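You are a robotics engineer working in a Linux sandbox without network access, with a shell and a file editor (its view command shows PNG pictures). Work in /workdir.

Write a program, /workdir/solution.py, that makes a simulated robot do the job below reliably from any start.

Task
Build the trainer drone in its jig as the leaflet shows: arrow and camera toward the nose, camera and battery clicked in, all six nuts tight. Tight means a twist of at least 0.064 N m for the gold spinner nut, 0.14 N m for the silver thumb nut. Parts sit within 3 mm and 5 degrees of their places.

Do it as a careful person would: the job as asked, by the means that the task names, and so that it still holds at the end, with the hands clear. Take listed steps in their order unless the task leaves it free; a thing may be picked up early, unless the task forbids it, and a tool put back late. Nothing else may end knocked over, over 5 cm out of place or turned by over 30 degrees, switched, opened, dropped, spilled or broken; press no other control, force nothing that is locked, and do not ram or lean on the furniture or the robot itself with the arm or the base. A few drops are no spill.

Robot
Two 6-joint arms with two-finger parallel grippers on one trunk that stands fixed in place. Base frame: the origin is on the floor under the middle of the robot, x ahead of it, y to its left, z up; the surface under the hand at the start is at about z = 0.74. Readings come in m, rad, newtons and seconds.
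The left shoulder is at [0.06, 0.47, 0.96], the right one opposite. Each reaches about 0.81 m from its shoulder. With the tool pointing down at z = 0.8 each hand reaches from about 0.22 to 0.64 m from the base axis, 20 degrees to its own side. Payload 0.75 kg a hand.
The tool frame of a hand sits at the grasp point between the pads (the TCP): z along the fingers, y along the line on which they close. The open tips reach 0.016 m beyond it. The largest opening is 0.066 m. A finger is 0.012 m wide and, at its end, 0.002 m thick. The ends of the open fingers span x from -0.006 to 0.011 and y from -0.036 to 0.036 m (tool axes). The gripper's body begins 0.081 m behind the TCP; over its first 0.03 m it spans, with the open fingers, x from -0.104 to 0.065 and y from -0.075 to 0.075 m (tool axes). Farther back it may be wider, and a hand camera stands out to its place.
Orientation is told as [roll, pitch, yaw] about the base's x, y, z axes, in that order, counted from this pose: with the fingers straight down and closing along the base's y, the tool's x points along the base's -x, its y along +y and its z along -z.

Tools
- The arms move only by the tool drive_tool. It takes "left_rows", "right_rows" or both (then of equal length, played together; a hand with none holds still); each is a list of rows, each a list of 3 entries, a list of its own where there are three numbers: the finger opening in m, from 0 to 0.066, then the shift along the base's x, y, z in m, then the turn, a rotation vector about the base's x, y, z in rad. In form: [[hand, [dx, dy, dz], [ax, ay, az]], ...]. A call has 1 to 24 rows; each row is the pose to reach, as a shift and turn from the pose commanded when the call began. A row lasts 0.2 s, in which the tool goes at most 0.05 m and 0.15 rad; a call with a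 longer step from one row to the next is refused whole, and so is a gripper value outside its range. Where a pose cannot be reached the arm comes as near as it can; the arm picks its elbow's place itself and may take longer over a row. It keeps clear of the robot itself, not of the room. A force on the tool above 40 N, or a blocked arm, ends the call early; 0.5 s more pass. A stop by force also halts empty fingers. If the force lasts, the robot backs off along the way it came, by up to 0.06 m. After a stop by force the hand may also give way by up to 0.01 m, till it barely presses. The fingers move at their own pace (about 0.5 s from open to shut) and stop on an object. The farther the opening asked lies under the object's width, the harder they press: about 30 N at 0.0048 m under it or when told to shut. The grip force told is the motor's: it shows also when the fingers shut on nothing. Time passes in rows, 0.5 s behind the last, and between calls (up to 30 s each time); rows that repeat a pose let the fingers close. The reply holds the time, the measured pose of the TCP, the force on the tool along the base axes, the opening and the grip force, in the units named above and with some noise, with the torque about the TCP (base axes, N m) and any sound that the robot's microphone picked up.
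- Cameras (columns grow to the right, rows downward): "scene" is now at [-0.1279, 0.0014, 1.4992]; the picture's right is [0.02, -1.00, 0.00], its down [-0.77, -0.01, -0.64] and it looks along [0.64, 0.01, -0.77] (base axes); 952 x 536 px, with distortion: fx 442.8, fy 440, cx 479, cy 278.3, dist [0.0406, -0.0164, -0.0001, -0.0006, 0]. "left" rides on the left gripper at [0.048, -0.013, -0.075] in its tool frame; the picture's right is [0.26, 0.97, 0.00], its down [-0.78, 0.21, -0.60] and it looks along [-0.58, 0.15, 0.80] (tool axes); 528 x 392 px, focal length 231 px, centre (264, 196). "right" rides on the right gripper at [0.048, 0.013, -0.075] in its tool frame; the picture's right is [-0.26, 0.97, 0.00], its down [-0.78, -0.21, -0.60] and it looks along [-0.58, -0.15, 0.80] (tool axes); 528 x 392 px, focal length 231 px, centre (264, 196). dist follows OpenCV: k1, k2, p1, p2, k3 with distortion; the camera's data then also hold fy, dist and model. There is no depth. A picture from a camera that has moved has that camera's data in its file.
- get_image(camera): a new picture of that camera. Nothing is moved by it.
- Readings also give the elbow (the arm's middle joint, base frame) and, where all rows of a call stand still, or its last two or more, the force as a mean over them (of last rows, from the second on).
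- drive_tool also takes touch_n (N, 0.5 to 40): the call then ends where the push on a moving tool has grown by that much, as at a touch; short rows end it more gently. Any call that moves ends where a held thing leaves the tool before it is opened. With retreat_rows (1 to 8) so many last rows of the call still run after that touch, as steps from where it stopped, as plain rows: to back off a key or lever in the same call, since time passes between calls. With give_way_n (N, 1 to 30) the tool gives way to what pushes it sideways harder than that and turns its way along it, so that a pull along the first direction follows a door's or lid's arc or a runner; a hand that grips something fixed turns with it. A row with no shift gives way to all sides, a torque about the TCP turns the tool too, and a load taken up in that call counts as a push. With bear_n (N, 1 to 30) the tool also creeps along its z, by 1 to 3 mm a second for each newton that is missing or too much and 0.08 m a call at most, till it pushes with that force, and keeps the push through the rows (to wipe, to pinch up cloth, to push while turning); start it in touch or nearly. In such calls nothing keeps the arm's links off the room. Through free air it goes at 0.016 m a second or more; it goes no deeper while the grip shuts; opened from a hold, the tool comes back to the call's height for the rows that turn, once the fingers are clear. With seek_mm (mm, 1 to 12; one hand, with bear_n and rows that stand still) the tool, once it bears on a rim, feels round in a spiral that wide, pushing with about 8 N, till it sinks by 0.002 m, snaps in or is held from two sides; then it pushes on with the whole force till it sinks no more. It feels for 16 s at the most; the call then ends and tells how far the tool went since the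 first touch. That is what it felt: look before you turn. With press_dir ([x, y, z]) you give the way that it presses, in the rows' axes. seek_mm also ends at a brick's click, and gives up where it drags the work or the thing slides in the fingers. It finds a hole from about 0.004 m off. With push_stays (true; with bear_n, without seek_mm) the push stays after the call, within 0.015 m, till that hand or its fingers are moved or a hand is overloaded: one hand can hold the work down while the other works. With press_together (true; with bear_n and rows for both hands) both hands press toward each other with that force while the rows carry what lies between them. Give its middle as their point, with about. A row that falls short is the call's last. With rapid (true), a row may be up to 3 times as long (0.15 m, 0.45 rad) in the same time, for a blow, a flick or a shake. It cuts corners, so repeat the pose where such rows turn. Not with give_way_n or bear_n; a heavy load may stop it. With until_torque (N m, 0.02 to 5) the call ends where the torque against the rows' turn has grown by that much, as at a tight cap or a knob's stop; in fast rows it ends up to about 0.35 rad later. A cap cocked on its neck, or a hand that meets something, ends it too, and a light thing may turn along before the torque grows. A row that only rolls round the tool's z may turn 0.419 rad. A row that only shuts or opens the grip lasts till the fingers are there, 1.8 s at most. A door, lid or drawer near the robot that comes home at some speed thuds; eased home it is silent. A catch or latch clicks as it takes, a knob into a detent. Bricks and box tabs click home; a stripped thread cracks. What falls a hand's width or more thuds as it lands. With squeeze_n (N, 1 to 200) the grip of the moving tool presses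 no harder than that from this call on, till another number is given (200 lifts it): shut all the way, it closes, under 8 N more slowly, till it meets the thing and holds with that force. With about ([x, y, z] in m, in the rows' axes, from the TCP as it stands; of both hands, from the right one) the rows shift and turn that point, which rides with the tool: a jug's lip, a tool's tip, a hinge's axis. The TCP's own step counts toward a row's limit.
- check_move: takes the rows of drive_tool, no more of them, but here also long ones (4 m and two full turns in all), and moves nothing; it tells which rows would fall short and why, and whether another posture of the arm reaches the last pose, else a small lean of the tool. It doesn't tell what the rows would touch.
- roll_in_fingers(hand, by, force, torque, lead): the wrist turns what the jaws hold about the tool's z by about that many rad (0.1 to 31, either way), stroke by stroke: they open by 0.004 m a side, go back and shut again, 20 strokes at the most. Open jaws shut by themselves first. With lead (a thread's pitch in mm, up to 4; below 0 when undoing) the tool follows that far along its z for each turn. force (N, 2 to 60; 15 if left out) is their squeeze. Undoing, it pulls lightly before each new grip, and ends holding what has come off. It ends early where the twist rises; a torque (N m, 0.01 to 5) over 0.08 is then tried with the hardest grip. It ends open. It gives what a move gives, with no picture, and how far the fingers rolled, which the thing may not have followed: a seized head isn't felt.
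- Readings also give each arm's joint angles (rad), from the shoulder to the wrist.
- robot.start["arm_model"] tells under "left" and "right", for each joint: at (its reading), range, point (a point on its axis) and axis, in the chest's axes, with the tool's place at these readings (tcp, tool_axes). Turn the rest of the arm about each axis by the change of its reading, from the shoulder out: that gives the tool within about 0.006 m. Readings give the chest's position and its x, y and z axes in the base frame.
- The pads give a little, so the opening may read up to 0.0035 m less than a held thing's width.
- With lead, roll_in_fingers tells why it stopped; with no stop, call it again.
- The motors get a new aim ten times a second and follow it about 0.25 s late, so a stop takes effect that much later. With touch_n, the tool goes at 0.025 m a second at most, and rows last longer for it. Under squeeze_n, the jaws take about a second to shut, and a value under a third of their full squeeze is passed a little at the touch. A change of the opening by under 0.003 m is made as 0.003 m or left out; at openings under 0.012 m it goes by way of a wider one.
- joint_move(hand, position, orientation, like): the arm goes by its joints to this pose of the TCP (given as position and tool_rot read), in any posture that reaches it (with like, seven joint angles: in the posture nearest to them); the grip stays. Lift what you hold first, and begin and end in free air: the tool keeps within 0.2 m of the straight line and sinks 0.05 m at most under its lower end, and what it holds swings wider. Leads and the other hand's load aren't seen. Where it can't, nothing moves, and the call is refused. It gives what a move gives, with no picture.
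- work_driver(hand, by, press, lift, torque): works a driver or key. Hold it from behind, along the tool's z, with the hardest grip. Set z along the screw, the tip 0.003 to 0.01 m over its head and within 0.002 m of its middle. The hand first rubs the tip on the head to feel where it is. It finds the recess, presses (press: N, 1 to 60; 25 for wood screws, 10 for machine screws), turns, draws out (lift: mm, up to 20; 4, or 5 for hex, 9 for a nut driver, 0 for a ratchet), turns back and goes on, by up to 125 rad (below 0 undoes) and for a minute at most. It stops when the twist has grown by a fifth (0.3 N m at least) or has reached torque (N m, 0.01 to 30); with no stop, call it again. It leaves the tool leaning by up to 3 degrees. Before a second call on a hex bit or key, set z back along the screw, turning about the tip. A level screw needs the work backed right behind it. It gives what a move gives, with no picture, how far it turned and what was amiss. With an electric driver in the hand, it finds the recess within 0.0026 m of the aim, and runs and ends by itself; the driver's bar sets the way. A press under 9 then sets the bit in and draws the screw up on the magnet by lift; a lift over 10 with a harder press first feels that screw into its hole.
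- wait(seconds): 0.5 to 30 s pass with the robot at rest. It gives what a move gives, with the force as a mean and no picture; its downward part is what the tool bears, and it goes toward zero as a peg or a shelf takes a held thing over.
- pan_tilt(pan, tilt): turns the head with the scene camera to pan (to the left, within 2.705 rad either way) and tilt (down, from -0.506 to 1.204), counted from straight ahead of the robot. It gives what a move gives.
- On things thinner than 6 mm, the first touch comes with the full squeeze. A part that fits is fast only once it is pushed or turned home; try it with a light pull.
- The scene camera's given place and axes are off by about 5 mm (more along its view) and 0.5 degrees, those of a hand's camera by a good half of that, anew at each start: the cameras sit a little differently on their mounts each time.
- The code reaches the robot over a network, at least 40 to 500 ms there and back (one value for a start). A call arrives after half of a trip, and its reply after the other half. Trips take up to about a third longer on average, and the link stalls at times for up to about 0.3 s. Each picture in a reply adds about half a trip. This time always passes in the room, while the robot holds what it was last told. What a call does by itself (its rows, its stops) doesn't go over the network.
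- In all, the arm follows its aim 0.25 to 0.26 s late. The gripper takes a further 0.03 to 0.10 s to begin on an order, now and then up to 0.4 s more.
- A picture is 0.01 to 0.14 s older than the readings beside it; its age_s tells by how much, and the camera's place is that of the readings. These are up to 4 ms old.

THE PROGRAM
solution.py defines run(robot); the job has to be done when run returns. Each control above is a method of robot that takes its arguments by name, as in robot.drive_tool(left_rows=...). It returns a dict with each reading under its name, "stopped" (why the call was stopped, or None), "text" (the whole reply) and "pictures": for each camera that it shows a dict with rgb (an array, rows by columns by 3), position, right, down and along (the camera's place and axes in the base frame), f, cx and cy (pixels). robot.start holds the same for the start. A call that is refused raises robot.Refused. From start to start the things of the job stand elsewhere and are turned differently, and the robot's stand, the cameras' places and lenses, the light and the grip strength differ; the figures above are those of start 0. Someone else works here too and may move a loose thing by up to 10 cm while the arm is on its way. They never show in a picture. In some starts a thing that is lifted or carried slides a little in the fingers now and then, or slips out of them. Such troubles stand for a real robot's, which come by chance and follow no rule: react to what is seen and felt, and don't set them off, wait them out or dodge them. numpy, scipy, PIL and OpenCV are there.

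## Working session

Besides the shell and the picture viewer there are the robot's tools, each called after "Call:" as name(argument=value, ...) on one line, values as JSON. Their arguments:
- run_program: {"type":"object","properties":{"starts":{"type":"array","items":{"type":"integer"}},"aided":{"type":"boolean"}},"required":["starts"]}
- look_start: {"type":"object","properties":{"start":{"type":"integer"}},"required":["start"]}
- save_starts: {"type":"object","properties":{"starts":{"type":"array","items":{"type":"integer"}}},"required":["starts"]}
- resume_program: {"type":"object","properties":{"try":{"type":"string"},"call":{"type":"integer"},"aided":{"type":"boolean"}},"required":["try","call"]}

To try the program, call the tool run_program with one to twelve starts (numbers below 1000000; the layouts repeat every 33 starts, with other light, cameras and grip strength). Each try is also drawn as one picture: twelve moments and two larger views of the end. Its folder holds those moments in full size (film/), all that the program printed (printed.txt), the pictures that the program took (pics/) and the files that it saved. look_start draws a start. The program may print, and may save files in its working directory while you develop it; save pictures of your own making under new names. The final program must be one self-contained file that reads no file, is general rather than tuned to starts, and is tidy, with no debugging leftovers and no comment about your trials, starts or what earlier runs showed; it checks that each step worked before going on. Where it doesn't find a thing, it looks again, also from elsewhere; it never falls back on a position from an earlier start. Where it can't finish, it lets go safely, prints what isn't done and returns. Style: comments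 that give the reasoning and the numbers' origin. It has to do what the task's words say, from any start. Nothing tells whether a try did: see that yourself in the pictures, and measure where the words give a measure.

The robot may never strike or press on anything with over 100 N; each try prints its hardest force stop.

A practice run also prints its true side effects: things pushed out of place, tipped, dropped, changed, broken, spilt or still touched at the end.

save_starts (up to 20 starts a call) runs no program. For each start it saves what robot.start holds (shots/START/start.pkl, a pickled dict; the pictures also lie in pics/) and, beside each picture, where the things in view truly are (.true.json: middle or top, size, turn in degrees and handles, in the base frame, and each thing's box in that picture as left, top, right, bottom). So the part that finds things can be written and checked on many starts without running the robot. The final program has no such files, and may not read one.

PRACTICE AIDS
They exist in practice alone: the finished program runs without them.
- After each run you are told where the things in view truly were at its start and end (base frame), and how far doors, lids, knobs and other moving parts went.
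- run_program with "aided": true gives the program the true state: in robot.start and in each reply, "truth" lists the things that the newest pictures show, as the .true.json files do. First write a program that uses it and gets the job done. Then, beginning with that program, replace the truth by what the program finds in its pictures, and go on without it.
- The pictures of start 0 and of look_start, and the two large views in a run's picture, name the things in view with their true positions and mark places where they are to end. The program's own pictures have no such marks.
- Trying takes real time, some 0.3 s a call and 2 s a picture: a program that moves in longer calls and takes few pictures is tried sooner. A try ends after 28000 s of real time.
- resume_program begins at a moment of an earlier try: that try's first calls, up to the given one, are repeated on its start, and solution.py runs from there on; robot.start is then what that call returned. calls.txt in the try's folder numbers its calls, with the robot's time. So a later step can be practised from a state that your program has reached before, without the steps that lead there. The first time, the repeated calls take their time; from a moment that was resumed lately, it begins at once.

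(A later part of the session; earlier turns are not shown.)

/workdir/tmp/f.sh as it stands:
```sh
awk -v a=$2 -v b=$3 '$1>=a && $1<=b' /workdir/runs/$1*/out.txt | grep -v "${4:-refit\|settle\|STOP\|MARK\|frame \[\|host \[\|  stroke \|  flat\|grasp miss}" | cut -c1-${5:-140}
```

```bash
cd /workdir; python tmp/nv.py 049_start136 4 0.9 504-550; tail -45 runs/049_start136*/truth.txt | cut -c1-200
```

```text
14
3526 bottom plate [0.493, -0.05, 0.791] z[0.764, 0.818] y-90.0 t0; red motor arm [0.451, 0.001, 0.788] z[0.767, 0.808] y137.0 t1; red motor arm [0.452, -0.102, 0.788] z[0.767, 0.808] y-136.0 t1; grey 
3527 bottom plate [0.493, -0.05, 0.791] z[0.764, 0.818] y-90.0 t0; red motor arm [0.451, 0.001, 0.788] z[0.767, 0.808] y137.0 t1; red motor arm [0.452, -0.102, 0.788] z[0.767, 0.808] y-136.0 t1; grey 
3528 bottom plate [0.493, -0.05, 0.791] z[0.764, 0.818] y-90.0 t0; red motor arm [0.451, 0.001, 0.788] z[0.767, 0.808] y137.0 t1; red motor arm [0.452, -0.102, 0.788] z[0.767, 0.808] y-136.0 t1; grey 
3529 bottom plate [0.493, -0.05, 0.791] z[0.764, 0.818] y-90.0 t0; red motor arm [0.451, 0.001, 0.788] z[0.767, 0.808] y137.0 t1; red motor arm [0.452, -0.102, 0.788] z[0.767, 0.808] y-136.0 t1; grey 
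3530 bottom plate [0.493, -0.05, 0.791] z[0.764, 0.818] y-90.0 t0; red motor arm [0.451, 0.001, 0.788] z[0.767, 0.808] y137.0 t1; red motor arm [0.452, -0.102, 0.788] z[0.767, 0.808] y-136.0 t1; grey 
3531 bottom plate [0.493, -0.05, 0.791] z[0.764, 0.818] y-90.0 t0; red motor arm [0.451, 0.001, 0.788] z[0.767, 0.808] y137.0 t1; red motor arm [0.452, -0.102, 0.788] z[0.767, 0.808] y-136.0 t1; grey 
3532 bottom plate [0.493, -0.05, 0.791] z[0.764, 0.818] y-90.0 t0; red motor arm [0.451, 0.001, 0.788] z[0.767, 0.808] y137.0 t1; red motor arm [0.452, -0.102, 0.788] z[0.767, 0.808] y-136.0 t1; grey 
3533 bottom plate [0.493, -0.05, 0.791] z[0.764, 0.818] y-90.0 t0; red motor arm [0.451, 0.001, 0.788] z[0.767, 0.808] y137.0 t1; red motor arm [0.452, -0.102, 0.788] z[0.767, 0.808] y-136.0 t1; grey 
3534 bottom plate [0.493, -0.05, 0.791] z[0.764, 0.818] y-90.0 t0; red motor arm [0.451, 0.001, 0.788] z[0.767, 0.808] y137.0 t1; red motor arm [0.452, -0.102, 0.788] z[0.767, 0.808] y-136.0 t1; grey 
3535 bottom plate [0.493, -0.05, 0.791] z[0.764, 0.818] y-90.0 t0; red motor arm [0.451, 0.001, 0.788] z[0.767, 0.808] y137.0 t1; red motor arm [0.452, -0.102, 0.788] z[0.767, 0.808] y-136.0 t1; grey 
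3536 bottom plate [0.493, -0.05, 0.791] z[0.764, 0.818] y-90.0 t0; red motor arm [0.451, 0.001, 0.788] z[0.767, 0.808] y137.0 t1; red motor arm [0.452, -0.102, 0.788] z[0.767, 0.808] y-136.0 t1; grey 
3537 bottom plate [0.493, -0.05, 0.791] z[0.764, 0.818] y-90.0 t0; red motor arm [0.451, 0.001, 0.788] z[0.767, 0.808] y137.0 t1; red motor arm [0.452, -0.102, 0.788] z[0.767, 0.808] y-136.0 t1; grey 
3538 bottom plate [0.493, -0.05, 0.791] z[0.764, 0.818] y-90.0 t0; red motor arm [0.451, 0.001, 0.788] z[0.767, 0.808] y137.0 t1; red motor arm [0.452, -0.102, 0.788] z[0.767, 0.808] y-136.0 t1; grey 
3539 bottom plate [0.493, -0.05, 0.791] z[0.764, 0.818] y-90.0 t0; red motor arm [0.451, 0.001, 0.788] z[0.767, 0.808] y137.0 t1; red motor arm [0.452, -0.102, 0.788] z[0.767, 0.808] y-136.0 t1; grey 
3540 bottom plate [0.493, -0.05, 0.791] z[0.764, 0.818] y-90.0 t0; red motor arm [0.451, 0.001, 0.788] z[0.767, 0.808] y137.0 t1; red motor arm [0.452, -0.102, 0.788] z[0.767, 0.808] y-136.0 t1; grey 
3541 bottom plate [0.493, -0.05, 0.791] z[0.764, 0.818] y-90.0 t0; red motor arm [0.451, 0.001, 0.788] z[0.767, 0.808] y137.0 t1; red motor arm [0.452, -0.102, 0.788] z[0.767, 0.808] y-136.0 t1; grey 
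3542 bottom plate [0.493, -0.05, 0.791] z[0.764, 0.818] y-90.0 t0; red motor arm [0.451, 0.001, 0.788] z[0.767, 0.808] y137.0 t1; red motor arm [0.452, -0.102, 0.788] z[0.767, 0.808] y-136.0 t1; grey 
3543 bottom plate [0.493, -0.05, 0.791] z[0.764, 0.818] y-90.0 t0; red motor arm [0.451, 0.001, 0.788] z[0.767, 0.808] y137.0 t1; red motor arm [0.452, -0.102, 0.788] z[0.767, 0.808] y-136.0 t1; grey 
3544 bottom plate [0.493, -0.05, 0.791] z[0.764, 0.818] y-90.0 t0; red motor arm [0.451, 0.001, 0.788] z[0.767, 0.808] y137.0 t1; red motor arm [0.452, -0.102, 0.788] z[0.767, 0.808] y-136.0 t1; grey 
3545 bottom plate [0.493, -0.05, 0.791] z[0.764, 0.818] y-90.0 t0; red motor arm [0.451, 0.001, 0.788] z[0.767, 0.808] y137.0 t1; red motor arm [0.452, -0.102, 0.788] z[0.767, 0.808] y-136.0 t1; grey 
3546 bottom plate [0.493, -0.05, 0.791] z[0.764, 0.818] y-90.0 t0; red motor arm [0.451, 0.001, 0.788] z[0.767, 0.808] y137.0 t1; red motor arm [0.452, -0.102, 0.788] z[0.767, 0.808] y-136.0 t1; grey 
3547 bottom plate [0.493, -0.05, 0.791] z[0.764, 0.818] y-90.0 t0; red motor arm [0.451, 0.001, 0.788] z[0.767, 0.808] y137.0 t1; red motor arm [0.452, -0.102, 0.788] z[0.767, 0.808] y-136.0 t1; grey 
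3548 bottom plate [0.493, -0.05, 0.791] z[0.764, 0.818] y-90.0 t0; red motor arm [0.451, 0.001, 0.788] z[0.767, 0.808] y137.0 t1; red motor arm [0.452, -0.102, 0.788] z[0.767, 0.808] y-136.0 t1; grey 
3549 bottom plate [0.493, -0.05, 0.791] z[0.764, 0.818] y-90.0 t0; red motor arm [0.451, 0.001, 0.788] z[0.767, 0.808] y137.0 t1; red motor arm [0.452, -0.102, 0.788] z[0.767, 0.808] y-136.0 t1; grey 
3550 bottom plate [0.493, -0.05, 0.791] z[0.764, 0.818] y-90.0 t0; red motor arm [0.451, 0.001, 0.788] z[0.767, 0.808] y137.0 t1; red motor arm [0.452, -0.102, 0.788] z[0.767, 0.808] y-136.0 t1; grey 
3551 bottom plate [0.493, -0.05, 0.791] z[0.764, 0.818] y-90.0 t0; red motor arm [0.451, 0.001, 0.788] z[0.767, 0.808] y137.0 t1; red motor arm [0.452, -0.102, 0.788] z[0.767, 0.808] y-136.0 t1; grey 
3552 bottom plate [0.493, -0.05, 0.791] z[0.764, 0.818] y-90.0 t0; red motor arm [0.451, 0.001, 0.788] z[0.767, 0.808] y137.0 t1; red motor arm [0.452, -0.102, 0.788] z[0.767, 0.808] y-136.0 t1; grey 
3553 bottom plate [0.493, -0.05, 0.791] z[0.764, 0.818] y-90.0 t0; red motor arm [0.451, 0.001, 0.788] z[0.767, 0.808] y137.0 t1; red motor arm [0.452, -0.102, 0.788] z[0.767, 0.808] y-136.0 t1; grey 
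3554 bottom plate [0.493, -0.05, 0.791] z[0.764, 0.818] y-90.0 t0; red motor arm [0.451, 0.001, 0.788] z[0.767, 0.808] y137.0 t1; red motor arm [0.452, -0.102, 0.788] z[0.767, 0.808] y-136.0 t1; grey 
3555 bottom plate [0.493, -0.05, 0.791] z[0.764, 0.818] y-90.0 t0; red motor arm [0.451, 0.001, 0.788] z[0.767, 0.808] y137.0 t1; red motor arm [0.452, -0.102, 0.788] z[0.767, 0.808] y-136.0 t1; grey 
3556 bottom plate [0.493, -0.05, 0.791] z[0.764, 0.818] y-90.0 t0; red motor arm [0.451, 0.001, 0.788] z[0.767, 0.808] y137.0 t1; red motor arm [0.452, -0.102, 0.788] z[0.767, 0.808] y-136.0 t1; grey 
3557 bottom plate [0.493, -0.05, 0.791] z[0.764, 0.818] y-90.0 t0; red motor arm [0.451, 0.001, 0.788] z[0.767, 0.808] y137.0 t1; red motor arm [0.452, -0.102, 0.788] z[0.767, 0.808] y-136.0 t1; grey 
3558 bottom plate [0.493, -0.05, 0.791] z[0.764, 0.818] y-90.0 t0; red motor arm [0.451, 0.001, 0.788] z[0.767, 0.808] y137.0 t1; red motor arm [0.452, -0.102, 0.788] z[0.767, 0.808] y-136.0 t1; grey 
3559 bottom plate [0.493, -0.05, 0.791] z[0.764, 0.818] y-90.0 t0; red motor arm [0.451, 0.001, 0.788] z[0.767, 0.808] y137.0 t1; red motor arm [0.452, -0.102, 0.788] z[0.767, 0.808] y-136.0 t1; grey 
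3560 bottom plate [0.493, -0.05, 0.791] z[0.764, 0.818] y-90.0 t0; red motor arm [0.451, 0.001, 0.788] z[0.767, 0.808] y137.0 t1; red motor arm [0.452, -0.102, 0.788] z[0.767, 0.808] y-136.0 t1; grey 
3561 bottom plate [0.493, -0.05, 0.791] z[0.764, 0.818] y-90.0 t0; red motor arm [0.451, 0.001, 0.788] z[0.767, 0.808] y137.0 t1; red motor arm [0.452, -0.102, 0.788] z[0.767, 0.808] y-136.0 t1; grey 
3562 bottom plate [0.493, -0.05, 0.791] z[0.764, 0.818] y-90.0 t0; red motor arm [0.451, 0.001, 0.788] z[0.767, 0.808] y137.0 t1; red motor arm [0.452, -0.102, 0.788] z[0.767, 0.808] y-136.0 t1; grey 
3563 bottom plate [0.493, -0.05, 0.791] z[0.764, 0.818] y-90.0 t0; red motor arm [0.451, 0.001, 0.788] z[0.767, 0.808] y137.0 t1; red motor arm [0.452, -0.102, 0.788] z[0.767, 0.808] y-136.0 t1; grey 
3564 bottom plate [0.493, -0.05, 0.791] z[0.764, 0.818] y-90.0 t0; red motor arm [0.451, 0.001, 0.788] z[0.767, 0.808] y137.0 t1; red motor arm [0.452, -0.102, 0.788] z[0.767, 0.808] y-136.0 t1; grey 
3565 bottom plate [0.493, -0.05, 0.791] z[0.764, 0.818] y-90.0 t0; red motor arm [0.451, 0.001, 0.788] z[0.767, 0.808] y137.0 t1; red motor arm [0.452, -0.102, 0.788] z[0.767, 0.808] y-136.0 t1; grey 
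3566 bottom plate [0.493, -0.05, 0.791] z[0.764, 0.818] y-90.0 t0; red motor arm [0.451, 0.001, 0.788] z[0.767, 0.808] y137.0 t1; red motor arm [0.452, -0.102, 0.788] z[0.767, 0.808] y-136.0 t1; grey 
3567 bottom plate [0.493, -0.05, 0.791] z[0.764, 0.818] y-90.0 t0; red motor arm [0.451, 0.001, 0.788] z[0.767, 0.808] y137.0 t1; red motor arm [0.452, -0.102, 0.788] z[0.767, 0.808] y-136.0 t1; grey 
3568 bottom plate [0.493, -0.05, 0.791] z[0.764, 0.818] y-90.0 t0; red motor arm [0.451, 0.001, 0.788] z[0.767, 0.808] y137.0 t1; red motor arm [0.452, -0.102, 0.788] z[0.767, 0.808] y-136.0 t1; grey 
3569 bottom plate [0.493, -0.05, 0.791] z[0.764, 0.818] y-90.0 t0; red motor arm [0.451, 0.001, 0.788] z[0.767, 0.808] y137.0 t1; red motor arm [0.452, -0.102, 0.788] z[0.767, 0.808] y-136.0 t1; grey 
3570 bottom plate [0.493, -0.05, 0.791] z[0.764, 0.818] y-90.0 t0; red motor arm [0.451, 0.001, 0.788] z[0.767, 0.808] y137.0 t1; red motor arm [0.452, -0.102, 0.788] z[0.767, 0.808] y-136.0 t1; grey 
```

View /workdir/tmp/m.png

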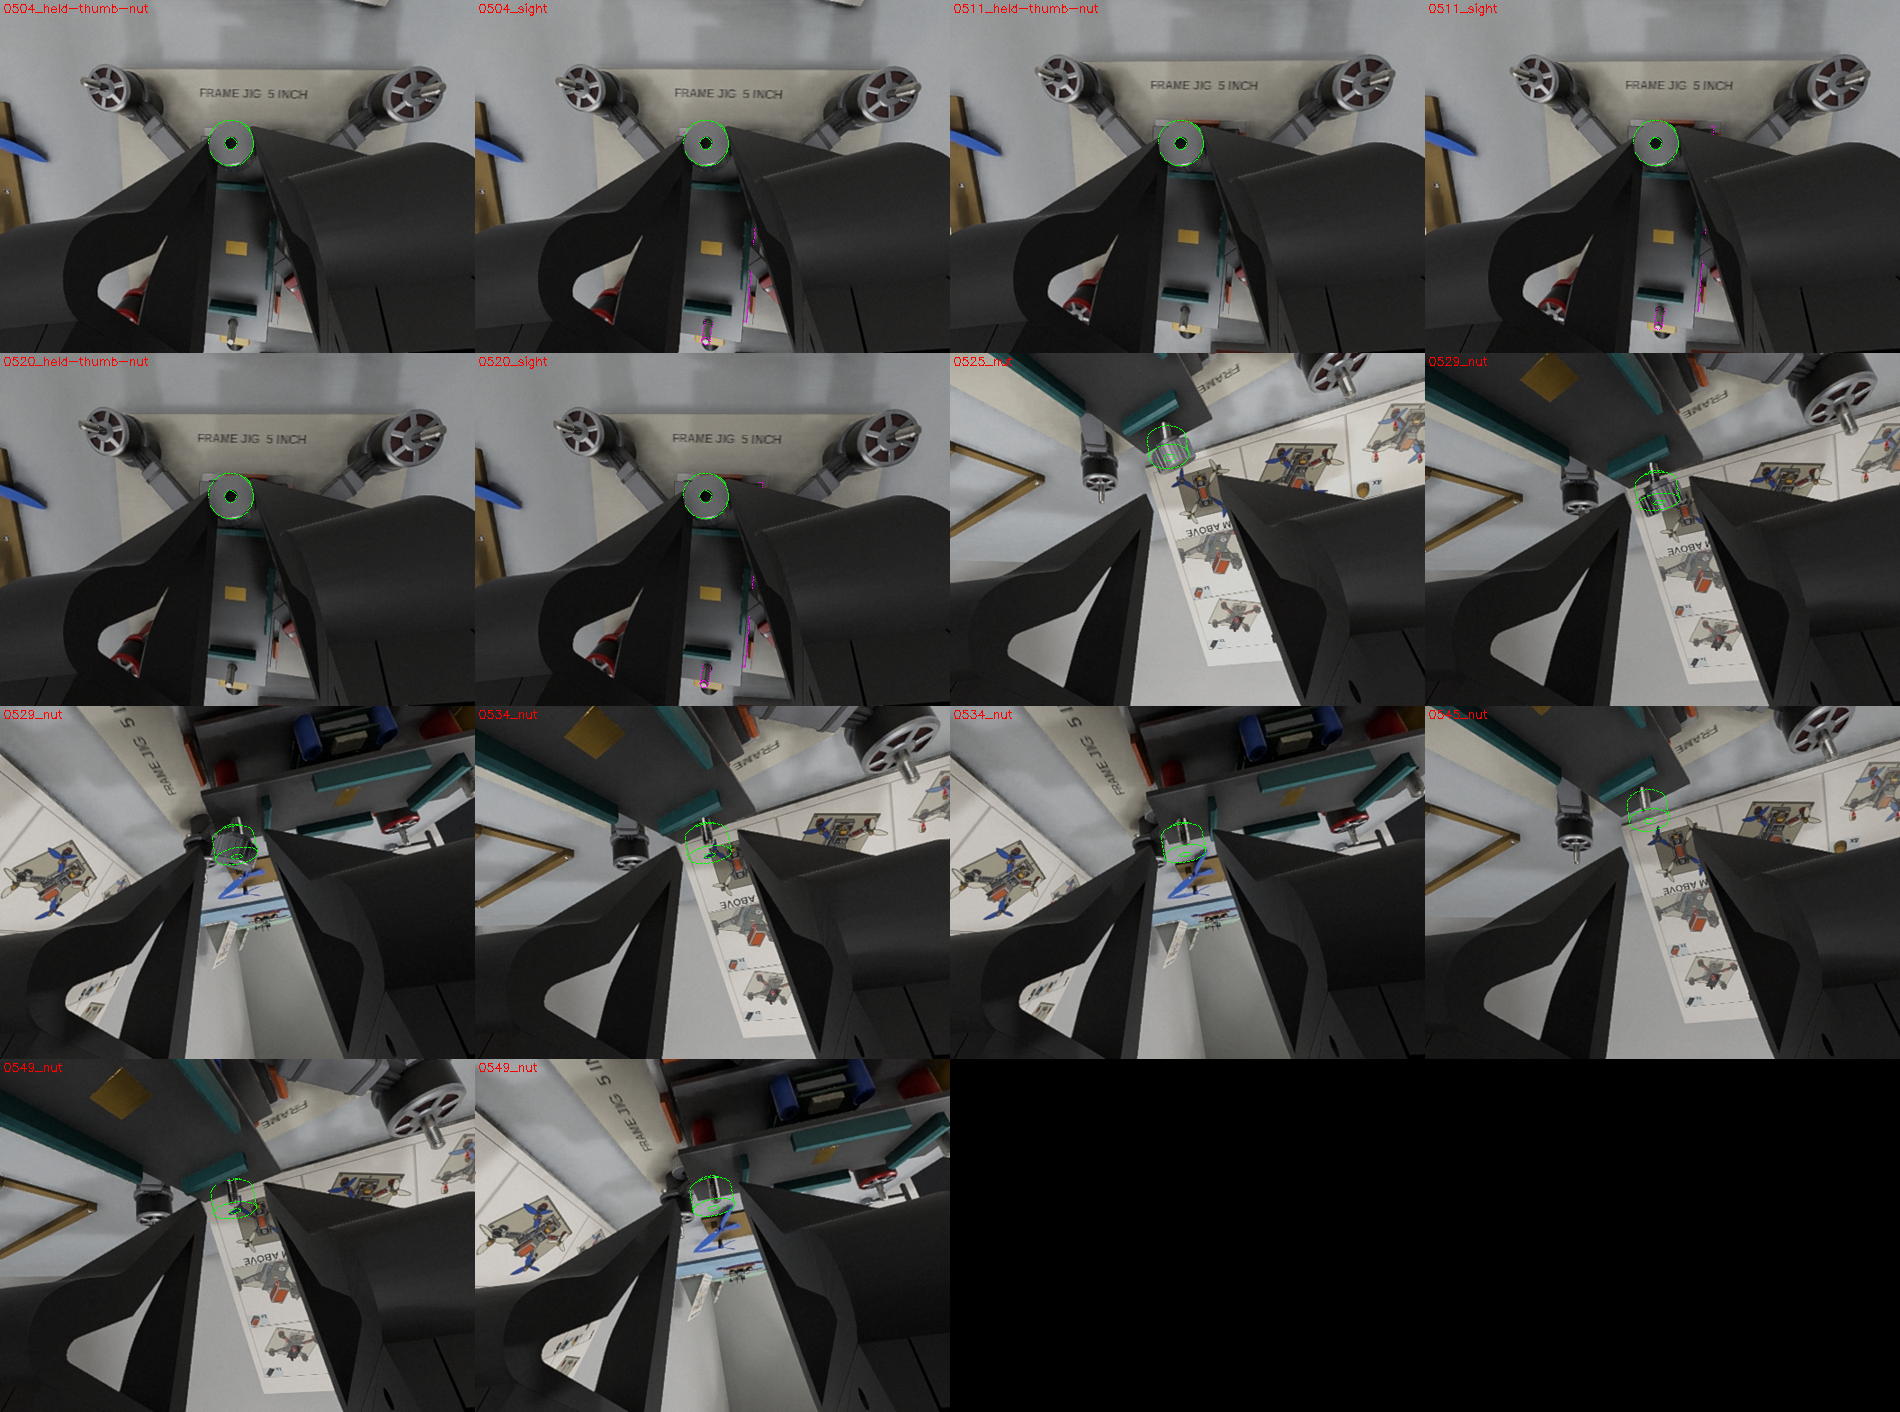

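```bash
cd /workdir; grep -n "thumb" runs/049_start136*/truth.txt | awk '{c=$1; n=split($0,a,";"); s=""; for(i=1;i<=n;i++) if(a[i]~/thumb/) s=s a[i]; print c, s}' | cut -c1-150 | awk '{k=$4 $5 $6; if(k!=p) print; p=k}' | awk 'NR<=30' ; python tmp/nv.py 049_start136 3 1.1 770-790
```

```text
1:1  silver thumb nut [0.29, 0.246, 0.746] z[0.74, 0.753] y7.0 t0 silver thumb nut [0.306, -0.01, 0.746] z[0.74, 0.753] y144.0 t0
568:568  silver thumb nut [0.29, 0.245, 0.747] z[0.741, 0.754] y8.0 t0 silver thumb nut [0.578, 0.01, 0.754] z[0.748, 0.761] y-156.0 t0
569:569  silver thumb nut [0.291, 0.245, 0.799] z[0.792, 0.805] y8.0 t0 silver thumb nut [0.578, 0.01, 0.754] z[0.748, 0.761] y-156.0 t0
571:571  silver thumb nut [0.453, -0.049, 0.838] z[0.831, 0.845] y92.0 t2 silver thumb nut [0.578, 0.01, 0.754] z[0.748, 0.761] y-156.0 t0
573:573  silver thumb nut [0.453, -0.05, 0.825] z[0.818, 0.832] y91.0 t2 silver thumb nut [0.578, 0.01, 0.754] z[0.748, 0.761] y-156.0 t0
575:575  silver thumb nut [0.456, -0.048, 0.827] z[0.82, 0.834] y92.0 t2 silver thumb nut [0.578, 0.01, 0.754] z[0.748, 0.761] y-156.0 t0
576:576  silver thumb nut [0.458, -0.05, 0.824] z[0.818, 0.831] y71.0 t1 silver thumb nut [0.578, 0.01, 0.754] z[0.748, 0.761] y-156.0 t0
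578:578  silver thumb nut [0.453, -0.05, 0.821] z[0.815, 0.828] y71.0 t1 silver thumb nut [0.578, 0.01, 0.754] z[0.748, 0.761] y-156.0 t0
579:579  silver thumb nut [0.454, -0.052, 0.818] z[0.811, 0.824] y74.0 t1 silver thumb nut [0.578, 0.01, 0.754] z[0.748, 0.761] y-156.0 t0
581:581  silver thumb nut [0.453, -0.05, 0.817] z[0.811, 0.824] y74.0 t0 silver thumb nut [0.578, 0.01, 0.754] z[0.748, 0.761] y-156.0 t0
636:636  silver thumb nut [0.453, -0.049, 0.813] z[0.807, 0.82] y136.0 t0 silver thumb nut [0.578, 0.01, 0.754] z[0.748, 0.761] y-156.0 t0
637:637  silver thumb nut [0.453, -0.05, 0.813] z[0.807, 0.82] y136.0 t0 silver thumb nut [0.578, 0.01, 0.754] z[0.748, 0.761] y-156.0 t0
638:638  silver thumb nut [0.453, -0.049, 0.813] z[0.807, 0.82] y92.0 t0 silver thumb nut [0.578, 0.01, 0.754] z[0.748, 0.761] y-156.0 t0
639:639  silver thumb nut [0.453, -0.05, 0.813] z[0.807, 0.82] y92.0 t0 silver thumb nut [0.578, 0.01, 0.754] z[0.748, 0.761] y-156.0 t0
642:642  silver thumb nut [0.453, -0.049, 0.813] z[0.806, 0.82] y2.0 t0 silver thumb nut [0.578, 0.01, 0.754] z[0.748, 0.761] y-156.0 t0
643:643  silver thumb nut [0.453, -0.05, 0.813] z[0.806, 0.819] y2.0 t0 silver thumb nut [0.578, 0.01, 0.754] z[0.748, 0.761] y-156.0 t0
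723:723  silver thumb nut [0.454, -0.05, 0.812] z[0.805, 0.818] y-43.0 t0 silver thumb nut [0.578, 0.01, 0.754] z[0.748, 0.761] y-156.0 t0
724:724  silver thumb nut [0.453, -0.05, 0.812] z[0.805, 0.818] y-45.0 t0 silver thumb nut [0.578, 0.01, 0.754] z[0.748, 0.761] y-156.0 t0
3
```

View /workdir/tmp/m.png

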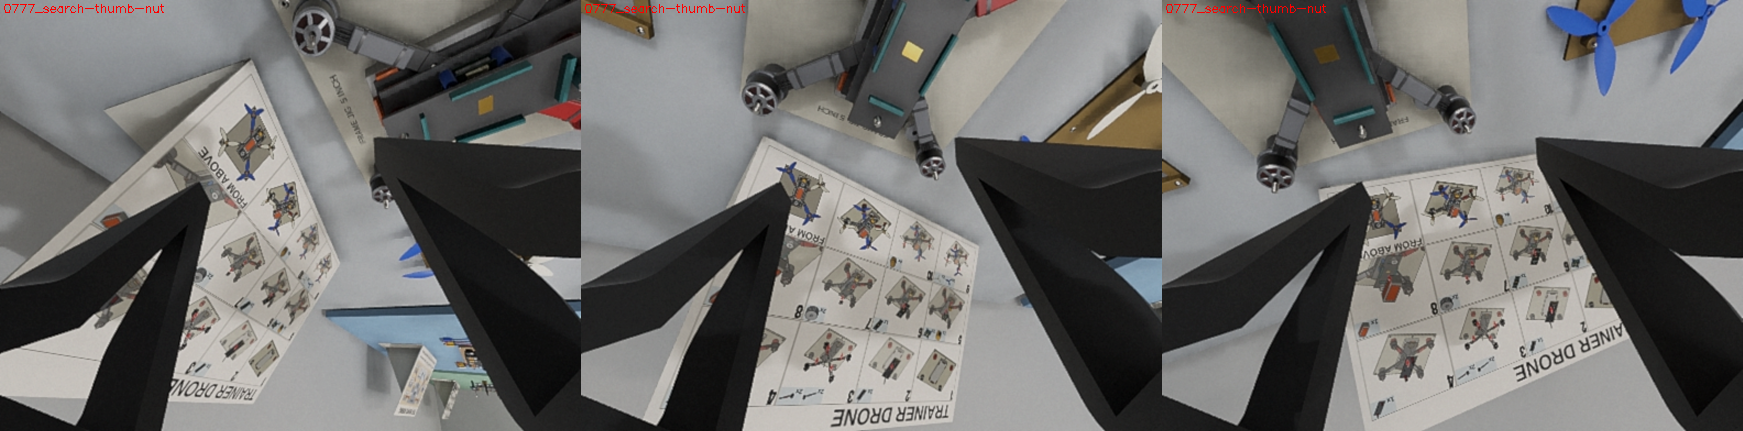

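```bash
cd /workdir; grep -n "entry\|inside\|THREAD" dev/parts.py dev/plan.py | cut -c1-220; cat > tmp/t100.py <<'E'
import glob,re,sys
for b in sys.argv[1:]:
  for d in sorted(glob.glob(f'/workdir/runs/{b}_*')):
    L=open(d+'/out.txt').read().split('\n');kind=None
    for i,l in enumerate(L):
        m=re.match(r'\s*(\d+) move (.*?) (left|right)',l)
        if m: kind=m.group(2);lean=l.split('lean')[-1];side=m.group(3)[0];probe=None
        if ' probed ' in l: probe=l.split('probed')[1]
        if 'MARK engaged' in l and 'nut' in kind:
            pk=[x for x in L[max(0,i-8):i] if ' peck ' in x]
            seen=[x for x in L[i-2:i] if ' seen ' in x or 'probed' in x]
            ih=[x for x in L[i-8:i] if 'in hand' in x]
            nx=[x for x in L[i:i+22] if re.match(r'\s*\d+ nut ',x)][:2];mt=[x.split()[2] for x in L[i:i+22] if '  match ' in x][:2]
            print(d[-3:],kind[:5],side,lean.strip()[:2],' '.join(seen[-1].split()),'lvl',pk[-1].split()[-1] if pk else '', 'pr',probe.split()[-1],'ih',' '.join(ih[-1].split()[3:6]),ih[-1].split()[-2],'|',mt,re.sub(r'\(\[.*?\],','(',nx[-1].split('->')[1]) if nx else '')
E
python tmp/t100.py 049 | cut -c1-170
```

```text
dev/parts.py:221:THREAD = {THUMB_NUT: 5.5 * MM, SPINNER: 5.0 * MM}
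dev/parts.py:226:for kinds, host, entry, inside, mates, top in (
dev/parts.py:233:        kind.host, kind.entry, kind.inside = host, entry * MM, inside * MM
dev/plan.py:59:                inside = np.zeros((i1 - i0, j1 - j0), np.uint8)
dev/plan.py:60:                cv2.fillConvexPoly(inside, cv2.convexHull((cells - (i0, j0))[:, ::-1].astype(np.int32)), 1)
dev/plan.py:67:                np.maximum(patch, top * inside, out=patch)
dev/plan.py:174:    above = tools + np.outer(np.r_[UP, 0], [0, 0, 0, max(HOVER, exact * (kind.entry + 0.015))])
133 thumb l 11 789 seen 19 [0.9 1.9 2.3] lvl -1.10 pr 7.8] ih [-0.2 0.2 0.7 0.67 | ['0.68', '0.63']  [ 0.1 -0.5  5.7] ( 0.811, 24.0, 0)
133 thumb l 12 978 seen 1 [ 3.3 -0.1 2.6] lvl -1.68 pr 8.2] ih [-0.9 0.1 -0.4 0.64 | ['0.65', '0.58']  [ 0.3 -0.1  5.8] ( 0.811, 87.0, 0)
133 spinn l 36 1536 seen 1 [ 0.6 0.3 -1.5] lvl -1.29 pr 2.6] ih [0.6 0.0 -1.1 0.54 | ['0.39', '0.39']  [ 2.1 -0.3  4.6] 
133 spinn r 42 1741 seen 1 [-1.3 0.9 -1.4] lvl -1.76 pr 2.4] ih [0.3 -0.1 -0.2 0.50 | ['0.68', '0.68']  [2.6 3.  5.2] 
133 spinn r 36 2055 seen 0 [-1.2 0.4 -0.8] lvl -1.64 pr 3.1] ih [0.0 0.1 -0.2 0.57 | ['0.55', '0.51']  [0.9 0.6 5.7] 
133 spinn r 31 2223 seen 0 [-0.2 -0.4 -0.3] lvl -1.65 pr 3.6] ih [-0.3 -0.0 -1.0 0.56 | ['0.49', '0.36']  [-0.6  0.6  5. ] 
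134 thumb r 42 448 seen 0 [0.2 0. 0.2] lvl -3.30 pr 7.5] ih [-1.0 0.1 0.4 0.66 | ['0.71', '0.71']  [-0.3  0.3  5.8] ( 0.811, 153.0, 0)
134 thumb r 11 544 seen 1 [1.3 0.9 0.4] lvl -3.82 pr 8.2] ih [1.9 0.1 -0.6 0.64 | ['0.60', '0.54']  [-1.1 -0.7  5.3] ( 0.811, -159.0, 0)
134 spinn l 42 1116 seen 1 [ 0.1 -0.6 1.2] lvl -1.70 pr 5.3] ih [0.6 0.1 -0.4 0.47 | ['0.68', '0.65']  [ 2.4 -3.2  5.9] 
134 spinn r 42 1435 seen 1 [-0.2 1. 1. ] lvl -1.70 pr 4.4] ih [0.5 -0.2 -0.6 0.53 | ['0.64', '0.61']  [-1.7 -0.9  5.8] 
134 spinn l 36 1734 seen 0 [ 0.7 -0.6 0.7] lvl -1.71 pr 4.1] ih [1.1 0.1 -0.8 0.53 | ['0.52', '0.60']  [-1.3 -1.   5.4] 
134 spinn l 36 1904 seen 2 [ 0.7 -1.8 0.1] lvl -1.47 pr 3.4] ih [1.0 -0.1 -0.5 0.47 | ['0.27', '0.39']  [ 1.6 -2.1  5.3] 
135 thumb l 36 498 seen 2 [0.7 1.7 0.8] lvl -3.26 pr 7.4] ih [1.0 -0.2 -1.3 0.73 | ['0.69', '0.65']  [-0.2  0.7  5.6] ( 0.811, -160.0, 0)
135 thumb l 17 624 seen 0 [0.8 1.3 1.7] lvl 2.77 pr 2.2] ih [-0.8 -0.2 -1.8 0.77 | ['0.72', '0.67']  [-0.8 -0.2  4.6] ( 0.811, -41.0, 0)
135 spinn l 36 1238 seen 3 [0.9 1. 1.2] lvl 0.74 pr 2.6] ih [0.2 0.0 -0.4 0.53 | ['0.63', '0.64']  [ 2.2 -1.6  4.6] 
135 spinn r 42 1455 seen 12 [-0.6 1. -0.6] lvl -1.80 pr 3.1] ih [0.2 0.1 0.1 0.52 | ['0.71', '0.69']  [2.8 2.6 5.1] 
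135 spinn l 42 1638 seen 2 [ 1.1 0.6 -0.4] lvl -1.37 pr 4.3] ih [-0.2 -0.1 -0.2 0.57 | ['0.53', '0.45']  [ 0.2 -0.1  5. ] 
135 spinn l 42 1838 seen 7 [-0.6 2.3 2.1] lvl -1.07 pr 5.4] ih [-0.5 0.1 -0.3 0.51 | ['0.46', '0.45']  [ 4.8 -5.   4.8] 
136 thumb r 23 520 seen 7 [3.1 1.9 4.3] lvl -0.48 pr 8.4] ih [2.1 -0.3 0.8 0.68 | ['0.40', '0.42']  [2.7 0.5 5.7] ( 0.809, 43.0, 27)
136 thumb l 29 580 seen 0 [0.2 1.8 0.5] lvl -3.20 pr ] ih [-1.1 -0.1 -1.1 0.78 | ['0.68', '0.63']  [0.5 0.7 5.6] ( 0.811, 74.0, 0)
137 thumb l 24 454 seen 0 [ 0.3 -1.7 2.8] lvl -2.04 pr 7.7] ih [-0.9 -0.5 0.1 0.74 | ['0.61', '0.64']  [0.6 1.1 5.1] ( 0.811, 159.0, 0)
137 thumb l 17 548 seen 3 [-1.8 -2.3 0.2] lvl -3.88 pr 7.8] ih [0.1 -0.1 0.5 0.65 | ['0.65', '0.59']  [0.6 0.6 5.3] ( 0.811, -141.0, 0)
137 spinn l 18 1235 seen 20 [-1.6 -2.2 0.3] lvl 1.11 pr 2.2] ih [-0.3 0.2 0.4 0.50 | ['0.44', '0.51']  [-1.   1.2  4.7] 
137 spinn r 48 1488 seen 0 [0.5 0.5 1. ] lvl -0.13 pr 3.1] ih [-0.4 -0.0 -0.5 0.52 | ['0.59', '0.56']  [1.7 2.2 5.2] 
137 spinn l 48 1696 seen 0 [-0.7 0.9 -0.8] lvl -1.64 pr 3.6] ih [0.4 0.1 -0.1 0.48 | ['0.55', '0.43']  [-2.  -3.   3.5] 
137 spinn l 42 1847 seen 0 [-0.6 -0.1 0.6] lvl -1.52 pr 4.8] ih [0.7 -0.1 0.4 0.53 | ['0.33', '0.41']  [-0.7  1.5  6. ] 
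138 thumb l 47 473 seen 0 [0.7 0.7 1.2] lvl -1.22 pr 6.3] ih [0.4 -0.0 0.0 0.68 | ['0.65', '0.65']  [-0.2 -0.2  5.4] ( 0.811, 58.0, 0)
138 thumb l 23 603 seen 0 [ 1.9 -0.6 1.4] lvl -3.45 pr 8.5] ih [1.6 -0.1 -0.2 0.82 | ['0.69', '0.60']  [-0.5 -0.5  5.4] ( 0.811, 86.0, 0)
139 thumb r 4. 457 seen 4 [-0.7 -0.5 1.3] lvl -1.41 pr 5.3] ih [0.5 -0.2 -1.5 0.56 | ['0.62', '0.56']  [0.4 0.6 5.5] ( 0.811, -53.0, 0)
139 thumb r 11 540 seen 2 [-1.2 0.3 0.3] lvl -4.22 pr 7.8] ih [0.5 0.2 -1.0 0.56 | ['0.61', '0.51']  [0.4 0.2 5. ] ( 0.811, 112.0, 0)
139 spinn r 48 1209 seen 5 [-0.2 -0.5 -0.9] lvl -1.70 pr 3.3] ih [-0.2 0.1 -0.2 0.47 | [] 
140 thumb l 35 494 seen 0 [-1. 0.2 0.9] lvl -3.23 pr 7.7] ih [0.5 -0.2 0.3 0.71 | ['0.62', '0.54']  [0.4 0.4 5.3] ( 0.811, -130.0, 0)
140 thumb l 17 594 seen 1 [ 0.4 -0.6 1.8] lvl -3.31 pr 8.1] ih [-0.7 -0.1 -1.4 0.69 | ['0.69', '0.61']  [-0.1  0.5  5. ] ( 0.811, -10.0, 0)
140 spinn l 42 1311 seen 1 [-0.5 -1.1 0.7] lvl 1.56 pr 1.6] ih [0.3 0.0 -0.1 0.53 | ['0.68', '0.66']  [ 2.4 -2.9  5.3] 
140 spinn r 36 1538 seen 0 [ 0.4 -1. 0.8] lvl -1.44 pr 5.2] ih [-0.7 0.0 -0.7 0.52 | ['0.69', '0.60']  [1.  0.  5.6] 
140 spinn l 29 1722 seen 5 [-1.8 -0.7 -1.5] lvl -1.47 pr 2.6] ih [-0.2 -0.1 -1.2 0.59 | ['0.56', '0.57']  [-1.7 -1.4  5.7] 
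140 spinn l 36 1901 seen 1 [-0.3 0.7 0.8] lvl -1.57 pr 4.7] ih [-0.6 0.0 -0.2 0.61 | ['0.26', '0.35']  [-0.5  0.9  6.7] 
141 thumb r 23 528 seen 1 [1.8 0.9 0.9] lvl -3.23 pr 7.8] ih [2.6 0.2 -0.8 0.80 | ['0.68', '0.69']  [0.3 0.5 4.9] ( 0.811, -132.0, 0)
141 thumb l 11 609 seen 0 [ 2.3 -0.4 0.7] lvl -2.99 pr 7.6] ih [0.6 -0.1 -1.4 0.65 | ['0.64', '0.63']  [-0.5 -0.2  4.9] ( 0.811, -83.0, 0)
141 spinn l 42 1183 seen 0 [ 0.9 -1.1 0.4] lvl -1.68 pr 3.6] ih [0.4 0.0 -0.8 0.48 | ['0.50', '0.57']  [-1.   1.1  5.3] 
141 spinn r 48 1426 seen 1 [0.1 0.8 0.3] lvl -1.63 pr 4.5] ih [-1.0 0.2 0.5 0.48 | ['0.66', '0.62']  [1.9 1.6 5.7] 
141 spinn l 35 1626 seen 0 [ 0.6 -0.9 1.4] lvl -1.44 pr 5.3] ih [0.2 -0.1 -0.7 0.63 | ['0.44', '0.45']  [-3.6 -3.8  3.7] 
141 spinn l 36 1823 seen 6 [ 1.6 0. -1. ] lvl -1.11 pr ] ih [0.1 -0.0 -0.6 0.56 | ['0.36', '0.39']  [-0.1 -0.6  5.9] 
142 thumb l 36 463 seen 7 [-0.6 -0.3 -0. ] lvl -3.04 pr 7.1] ih [0.9 -0.2 0.4 0.75 | ['0.68', '0.61']  [-0.   1.2  5.8] ( 0.811, -126.0, 0)
142 thumb l 35 562 seen 1 [-0.8 0.1 0.1] lvl -3.35 pr 8.2] ih [-0.6 -0.2 -1.0 0.76 | ['0.69', '0.66']  [-0.8  1.7  5.2] ( 0.811, -173.0, 0)
142 spinn l 48 1225 seen 19 [-1.3 -1.5 1.7] lvl -0.39 pr ] ih [-1.1 -0.2 -0.5 0.56 | ['0.62', '0.61']  [1.3 0.2 5.4] 
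142 spinn r 36 1403 seen 1 [ 0.2 -0.7 0.9] lvl -1.55 pr 4.7] ih [-0.7 -0.0 -0.6 0.58 | ['0.72', '0.65']  [ 0.2 -0.7  5.4] 
142 spinn l 48 1696 seen 10 [-0.1 1.2 1.8] lvl -0.09 pr 4.1] ih [-0.8 -0.1 -0.6 0.56 | ['0.57', '0.58']  [-2.8 -1.3  5.3] 
142 spinn l 42 1948 seen 8 [-1.5 -0.8 2.5] lvl -0.40 pr 6.3] ih [-1.1 -0.2 0.1 0.59 | ['0.38', '0.36']  [0.3 1.3 6.2] 
143 thumb r 36 567 seen 1 [0.1 1.3 0.1] lvl -2.96 pr 7.8] ih [-0.9 -0.1 0.5 0.76 | ['0.71', '0.61']  [-0.1 -0.5  5.2] ( 0.811, 98.0, 0)
143 thumb l 35 662 seen 1 [0.5 0.6 3.9] lvl -0.02 pr 8.2] ih [0.3 -0.1 -0.4 0.74 | ['0.71', '0.71']  [ 0.1 -0.   5.2] ( 0.811, 3.0, 0)
143 spinn l 36 1444 seen 10 [0.2 2.3 1.3] lvl 0.90 pr 2.1] ih [-0.4 0.3 -1.8 0.46 | ['0.66', '0.58']  [ 0.3 -0.9  6. ] 
143 spinn r 54 1739 seen 1 [-0.4 -0.1 1.3] lvl 1.99 pr 1.6] ih [0.0 -0.0 -0.1 0.57 | ['0.70', '0.65']  [2.5 0.5 5.2] 
143 spinn l 42 1916 seen 0 [ 0.5 0.2 -1.9] lvl -1.64 pr 2.6] ih [-0.1 0.1 -0.7 0.51 | ['0.70', '0.65']  [-3.5 -4.2  5.4] 
143 spinn l 42 2255 seen 2 [1.5 0.2 2.1] lvl -0.74 pr 2.8] ih [-0.3 0.3 -1.0 0.40 | ['0.39', '0.38']  [ 0.  -1.9  4.1] 
144 thumb r 36 463 seen 0 [ 0.3 -0.1 -0.5] lvl -3.29 pr 6.6] ih [0.4 -0.1 0.5 0.66 | ['0.68', '0.67']  [-0.4  1.   5.2] ( 0.811, -139.0, 0)
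144 thumb l 35 547 seen 1 [ 1.7 -0.2 2.1] lvl -3.27 pr 8.9] ih [2.5 -0.2 -0.6 0.67 | ['0.54', '0.45']  [-0.5  0.7  5.6] ( 0.811, 96.0, 0)
```

```bash
cd /workdir; bash tmp/f.sh 049_start144 1009 1275 'peck\|host\|frame \|refit\|in view\|flat\|settle' 170 | head -70; grep "^1270 \|^1060 \|^1058 " runs/049_start144*/truth.txt | tr ';' '\n' | grep prop
```

```text
1009 PLACED white propeller [-0.0 0.4 0.2 | 0.0 0.1 0.2] 0.63 free [-0.0 0.5 0.4 | 0.3 0.8 -0.0] 0.65
1009 MARK step clock 2805 cpu 128 wall 1493 step 15
1018 PLACED red motor arm [0.1 0.2 0.1 | 0.0 -0.0 0.9] 0.47 free [0.1 0.3 -0.2 | 0.8 -0.3 0.9] 0.48
1025 inspect blue propeller [-0.9 -0.0 0.0 | 0.8 0.4 -0.0] 0.68 foot 20.94 tilt 0.47 at [0.57  0.278 0.764]
1025 move blue propeller left 2.00 False [370.0 90.0 740.0 | 0.0 0.0 15.0] hold [0. 0. 5.] lean 19.89
1032 grasp miss [1.5 1.1 -0.5 | -0.3 0.5 -0.3]
1033 closed 10.50 of 12.60 [1.5 1.4 -0.4 | -0.2 0.4 -0.2]
1035 in hand [-0.9 -0.8 -0.1 | 0.0 -0.0 -0.6] 0.14 10.50
1035    slid [2.6 -0.6 1.2 | 9.1 0.9 -6.3] 0.74
1035    slid [-0.2 0.1 0.3 | -0.1 0.0 -0.1] 0.70
1035 MARK held clock 2875 cpu 135 wall 1526 step 15
1038 in hand [1.0 -0.2 -2.3 | -0.7 1.2 1.4] 0.64 10.50
1038    slid [-0.1 -0.2 -0.5 | -2.9 3.8 0.3] 0.69
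1039 set down [1.1 -1.4 0.5 | -0.5 0.0 0.2]
1047 inspect blue propeller [-1.5 0.8 -0.5 | 0.1 0.2 2.2] 0.80 foot -0.50 tilt 0.28 at [0.368 0.09  0.743]
1047 move blue propeller right 0.89 True [416.5 -187.8 791.7 | -0.1 0.0 90.9] hold [0. 0. 5.] lean 23.93
1055 grasp miss [0.2 -0.4 -1.9 | 0.2 0.1 0.3]
1056 closed 10.70 of 12.60 [1.2 -0.7 -1.0 | 0.2 0.5 0.3]
1058 in hand [0.4 -0.5 -0.0 | 0.0 -0.0 0.7] 0.10 10.70
1058    slid [3.0 -0.3 2.0 | 5.9 2.0 -5.1] 0.74
1058    slid [-1.0 -0.2 1.3 | -0.0 2.3 0.3] 0.74
1058 MARK held clock 2939 cpu 139 wall 1554 step 15
1059 STOP drive_tool stopped in row 17 (right hand): the held thing left the tool; the commanded pose is now the measured one
1059 TROUBLE the right hand was stopped: stopped in row 17 (right hand): the held thing left the tool; the commanded pose is now the measured one 
1059 MARK trouble clock 2946 cpu 139 wall 1557 step 15
1066 PLACED red motor arm [-0.1 -0.1 0.1 | 0.0 -0.0 0.1] 0.48 free [-0.1 -0.1 -0.3 | 0.9 -0.4 0.2] 0.49
1075 sighted []
1075 sighted []
1075 askew [ 0.417 -0.014  0.815] 0.13
1142 sighted []
1142 survey 30 missing ['blue propeller']
1207 sighted []
1207 survey 30 missing ['blue propeller']
1272 sighted []
1272 survey 30 missing ['blue propeller']
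1272 search blue propeller 1 -> 1 []
1272 TROUBLE the blue propeller is nowhere to be seen 
1272 MARK trouble clock 3382 cpu 203 wall 1795 step 15
 white propeller [0.421, 0.002, 0.796] z[0.792, 0.799] y79.0 t0
 blue propeller [0.372, 0.077, 0.793] z[0.787, 0.8] y-95.0 t3
 white propeller [0.597, -0.174, 0.796] z[0.792, 0.799] y73.0 t0
 blue propeller [0.6, -0.001, 0.796] z[0.792, 0.799] y59.0 t0
 white propeller [0.421, 0.002, 0.796] z[0.792, 0.799] y78.0 t0
 blue propeller [0.345, 0.056, 0.744] z[0.74, 0.747] y-96.0 t180
 white propeller [0.597, -0.174, 0.796] z[0.792, 0.799] y73.0 t0
 blue propeller [0.6, -0.001, 0.796] z[0.792, 0.799] y59.0 t0
 white propeller [0.421, 0.002, 0.796] z[0.792, 0.799] y78.0 t0
 blue propeller [0.345, 0.056, 0.744] z[0.74, 0.747] y-96.0 t180
 white propeller [0.597, -0.174, 0.796] z[0.792, 0.799] y73.0 t0
 blue propeller [0.6, -0.001, 0.796] z[0.792, 0.799] y59.0 t0
```

```bash
cd /workdir; python tmp/nv.py 049_start144 3 1.1 1060-1075
```

```text
5
```

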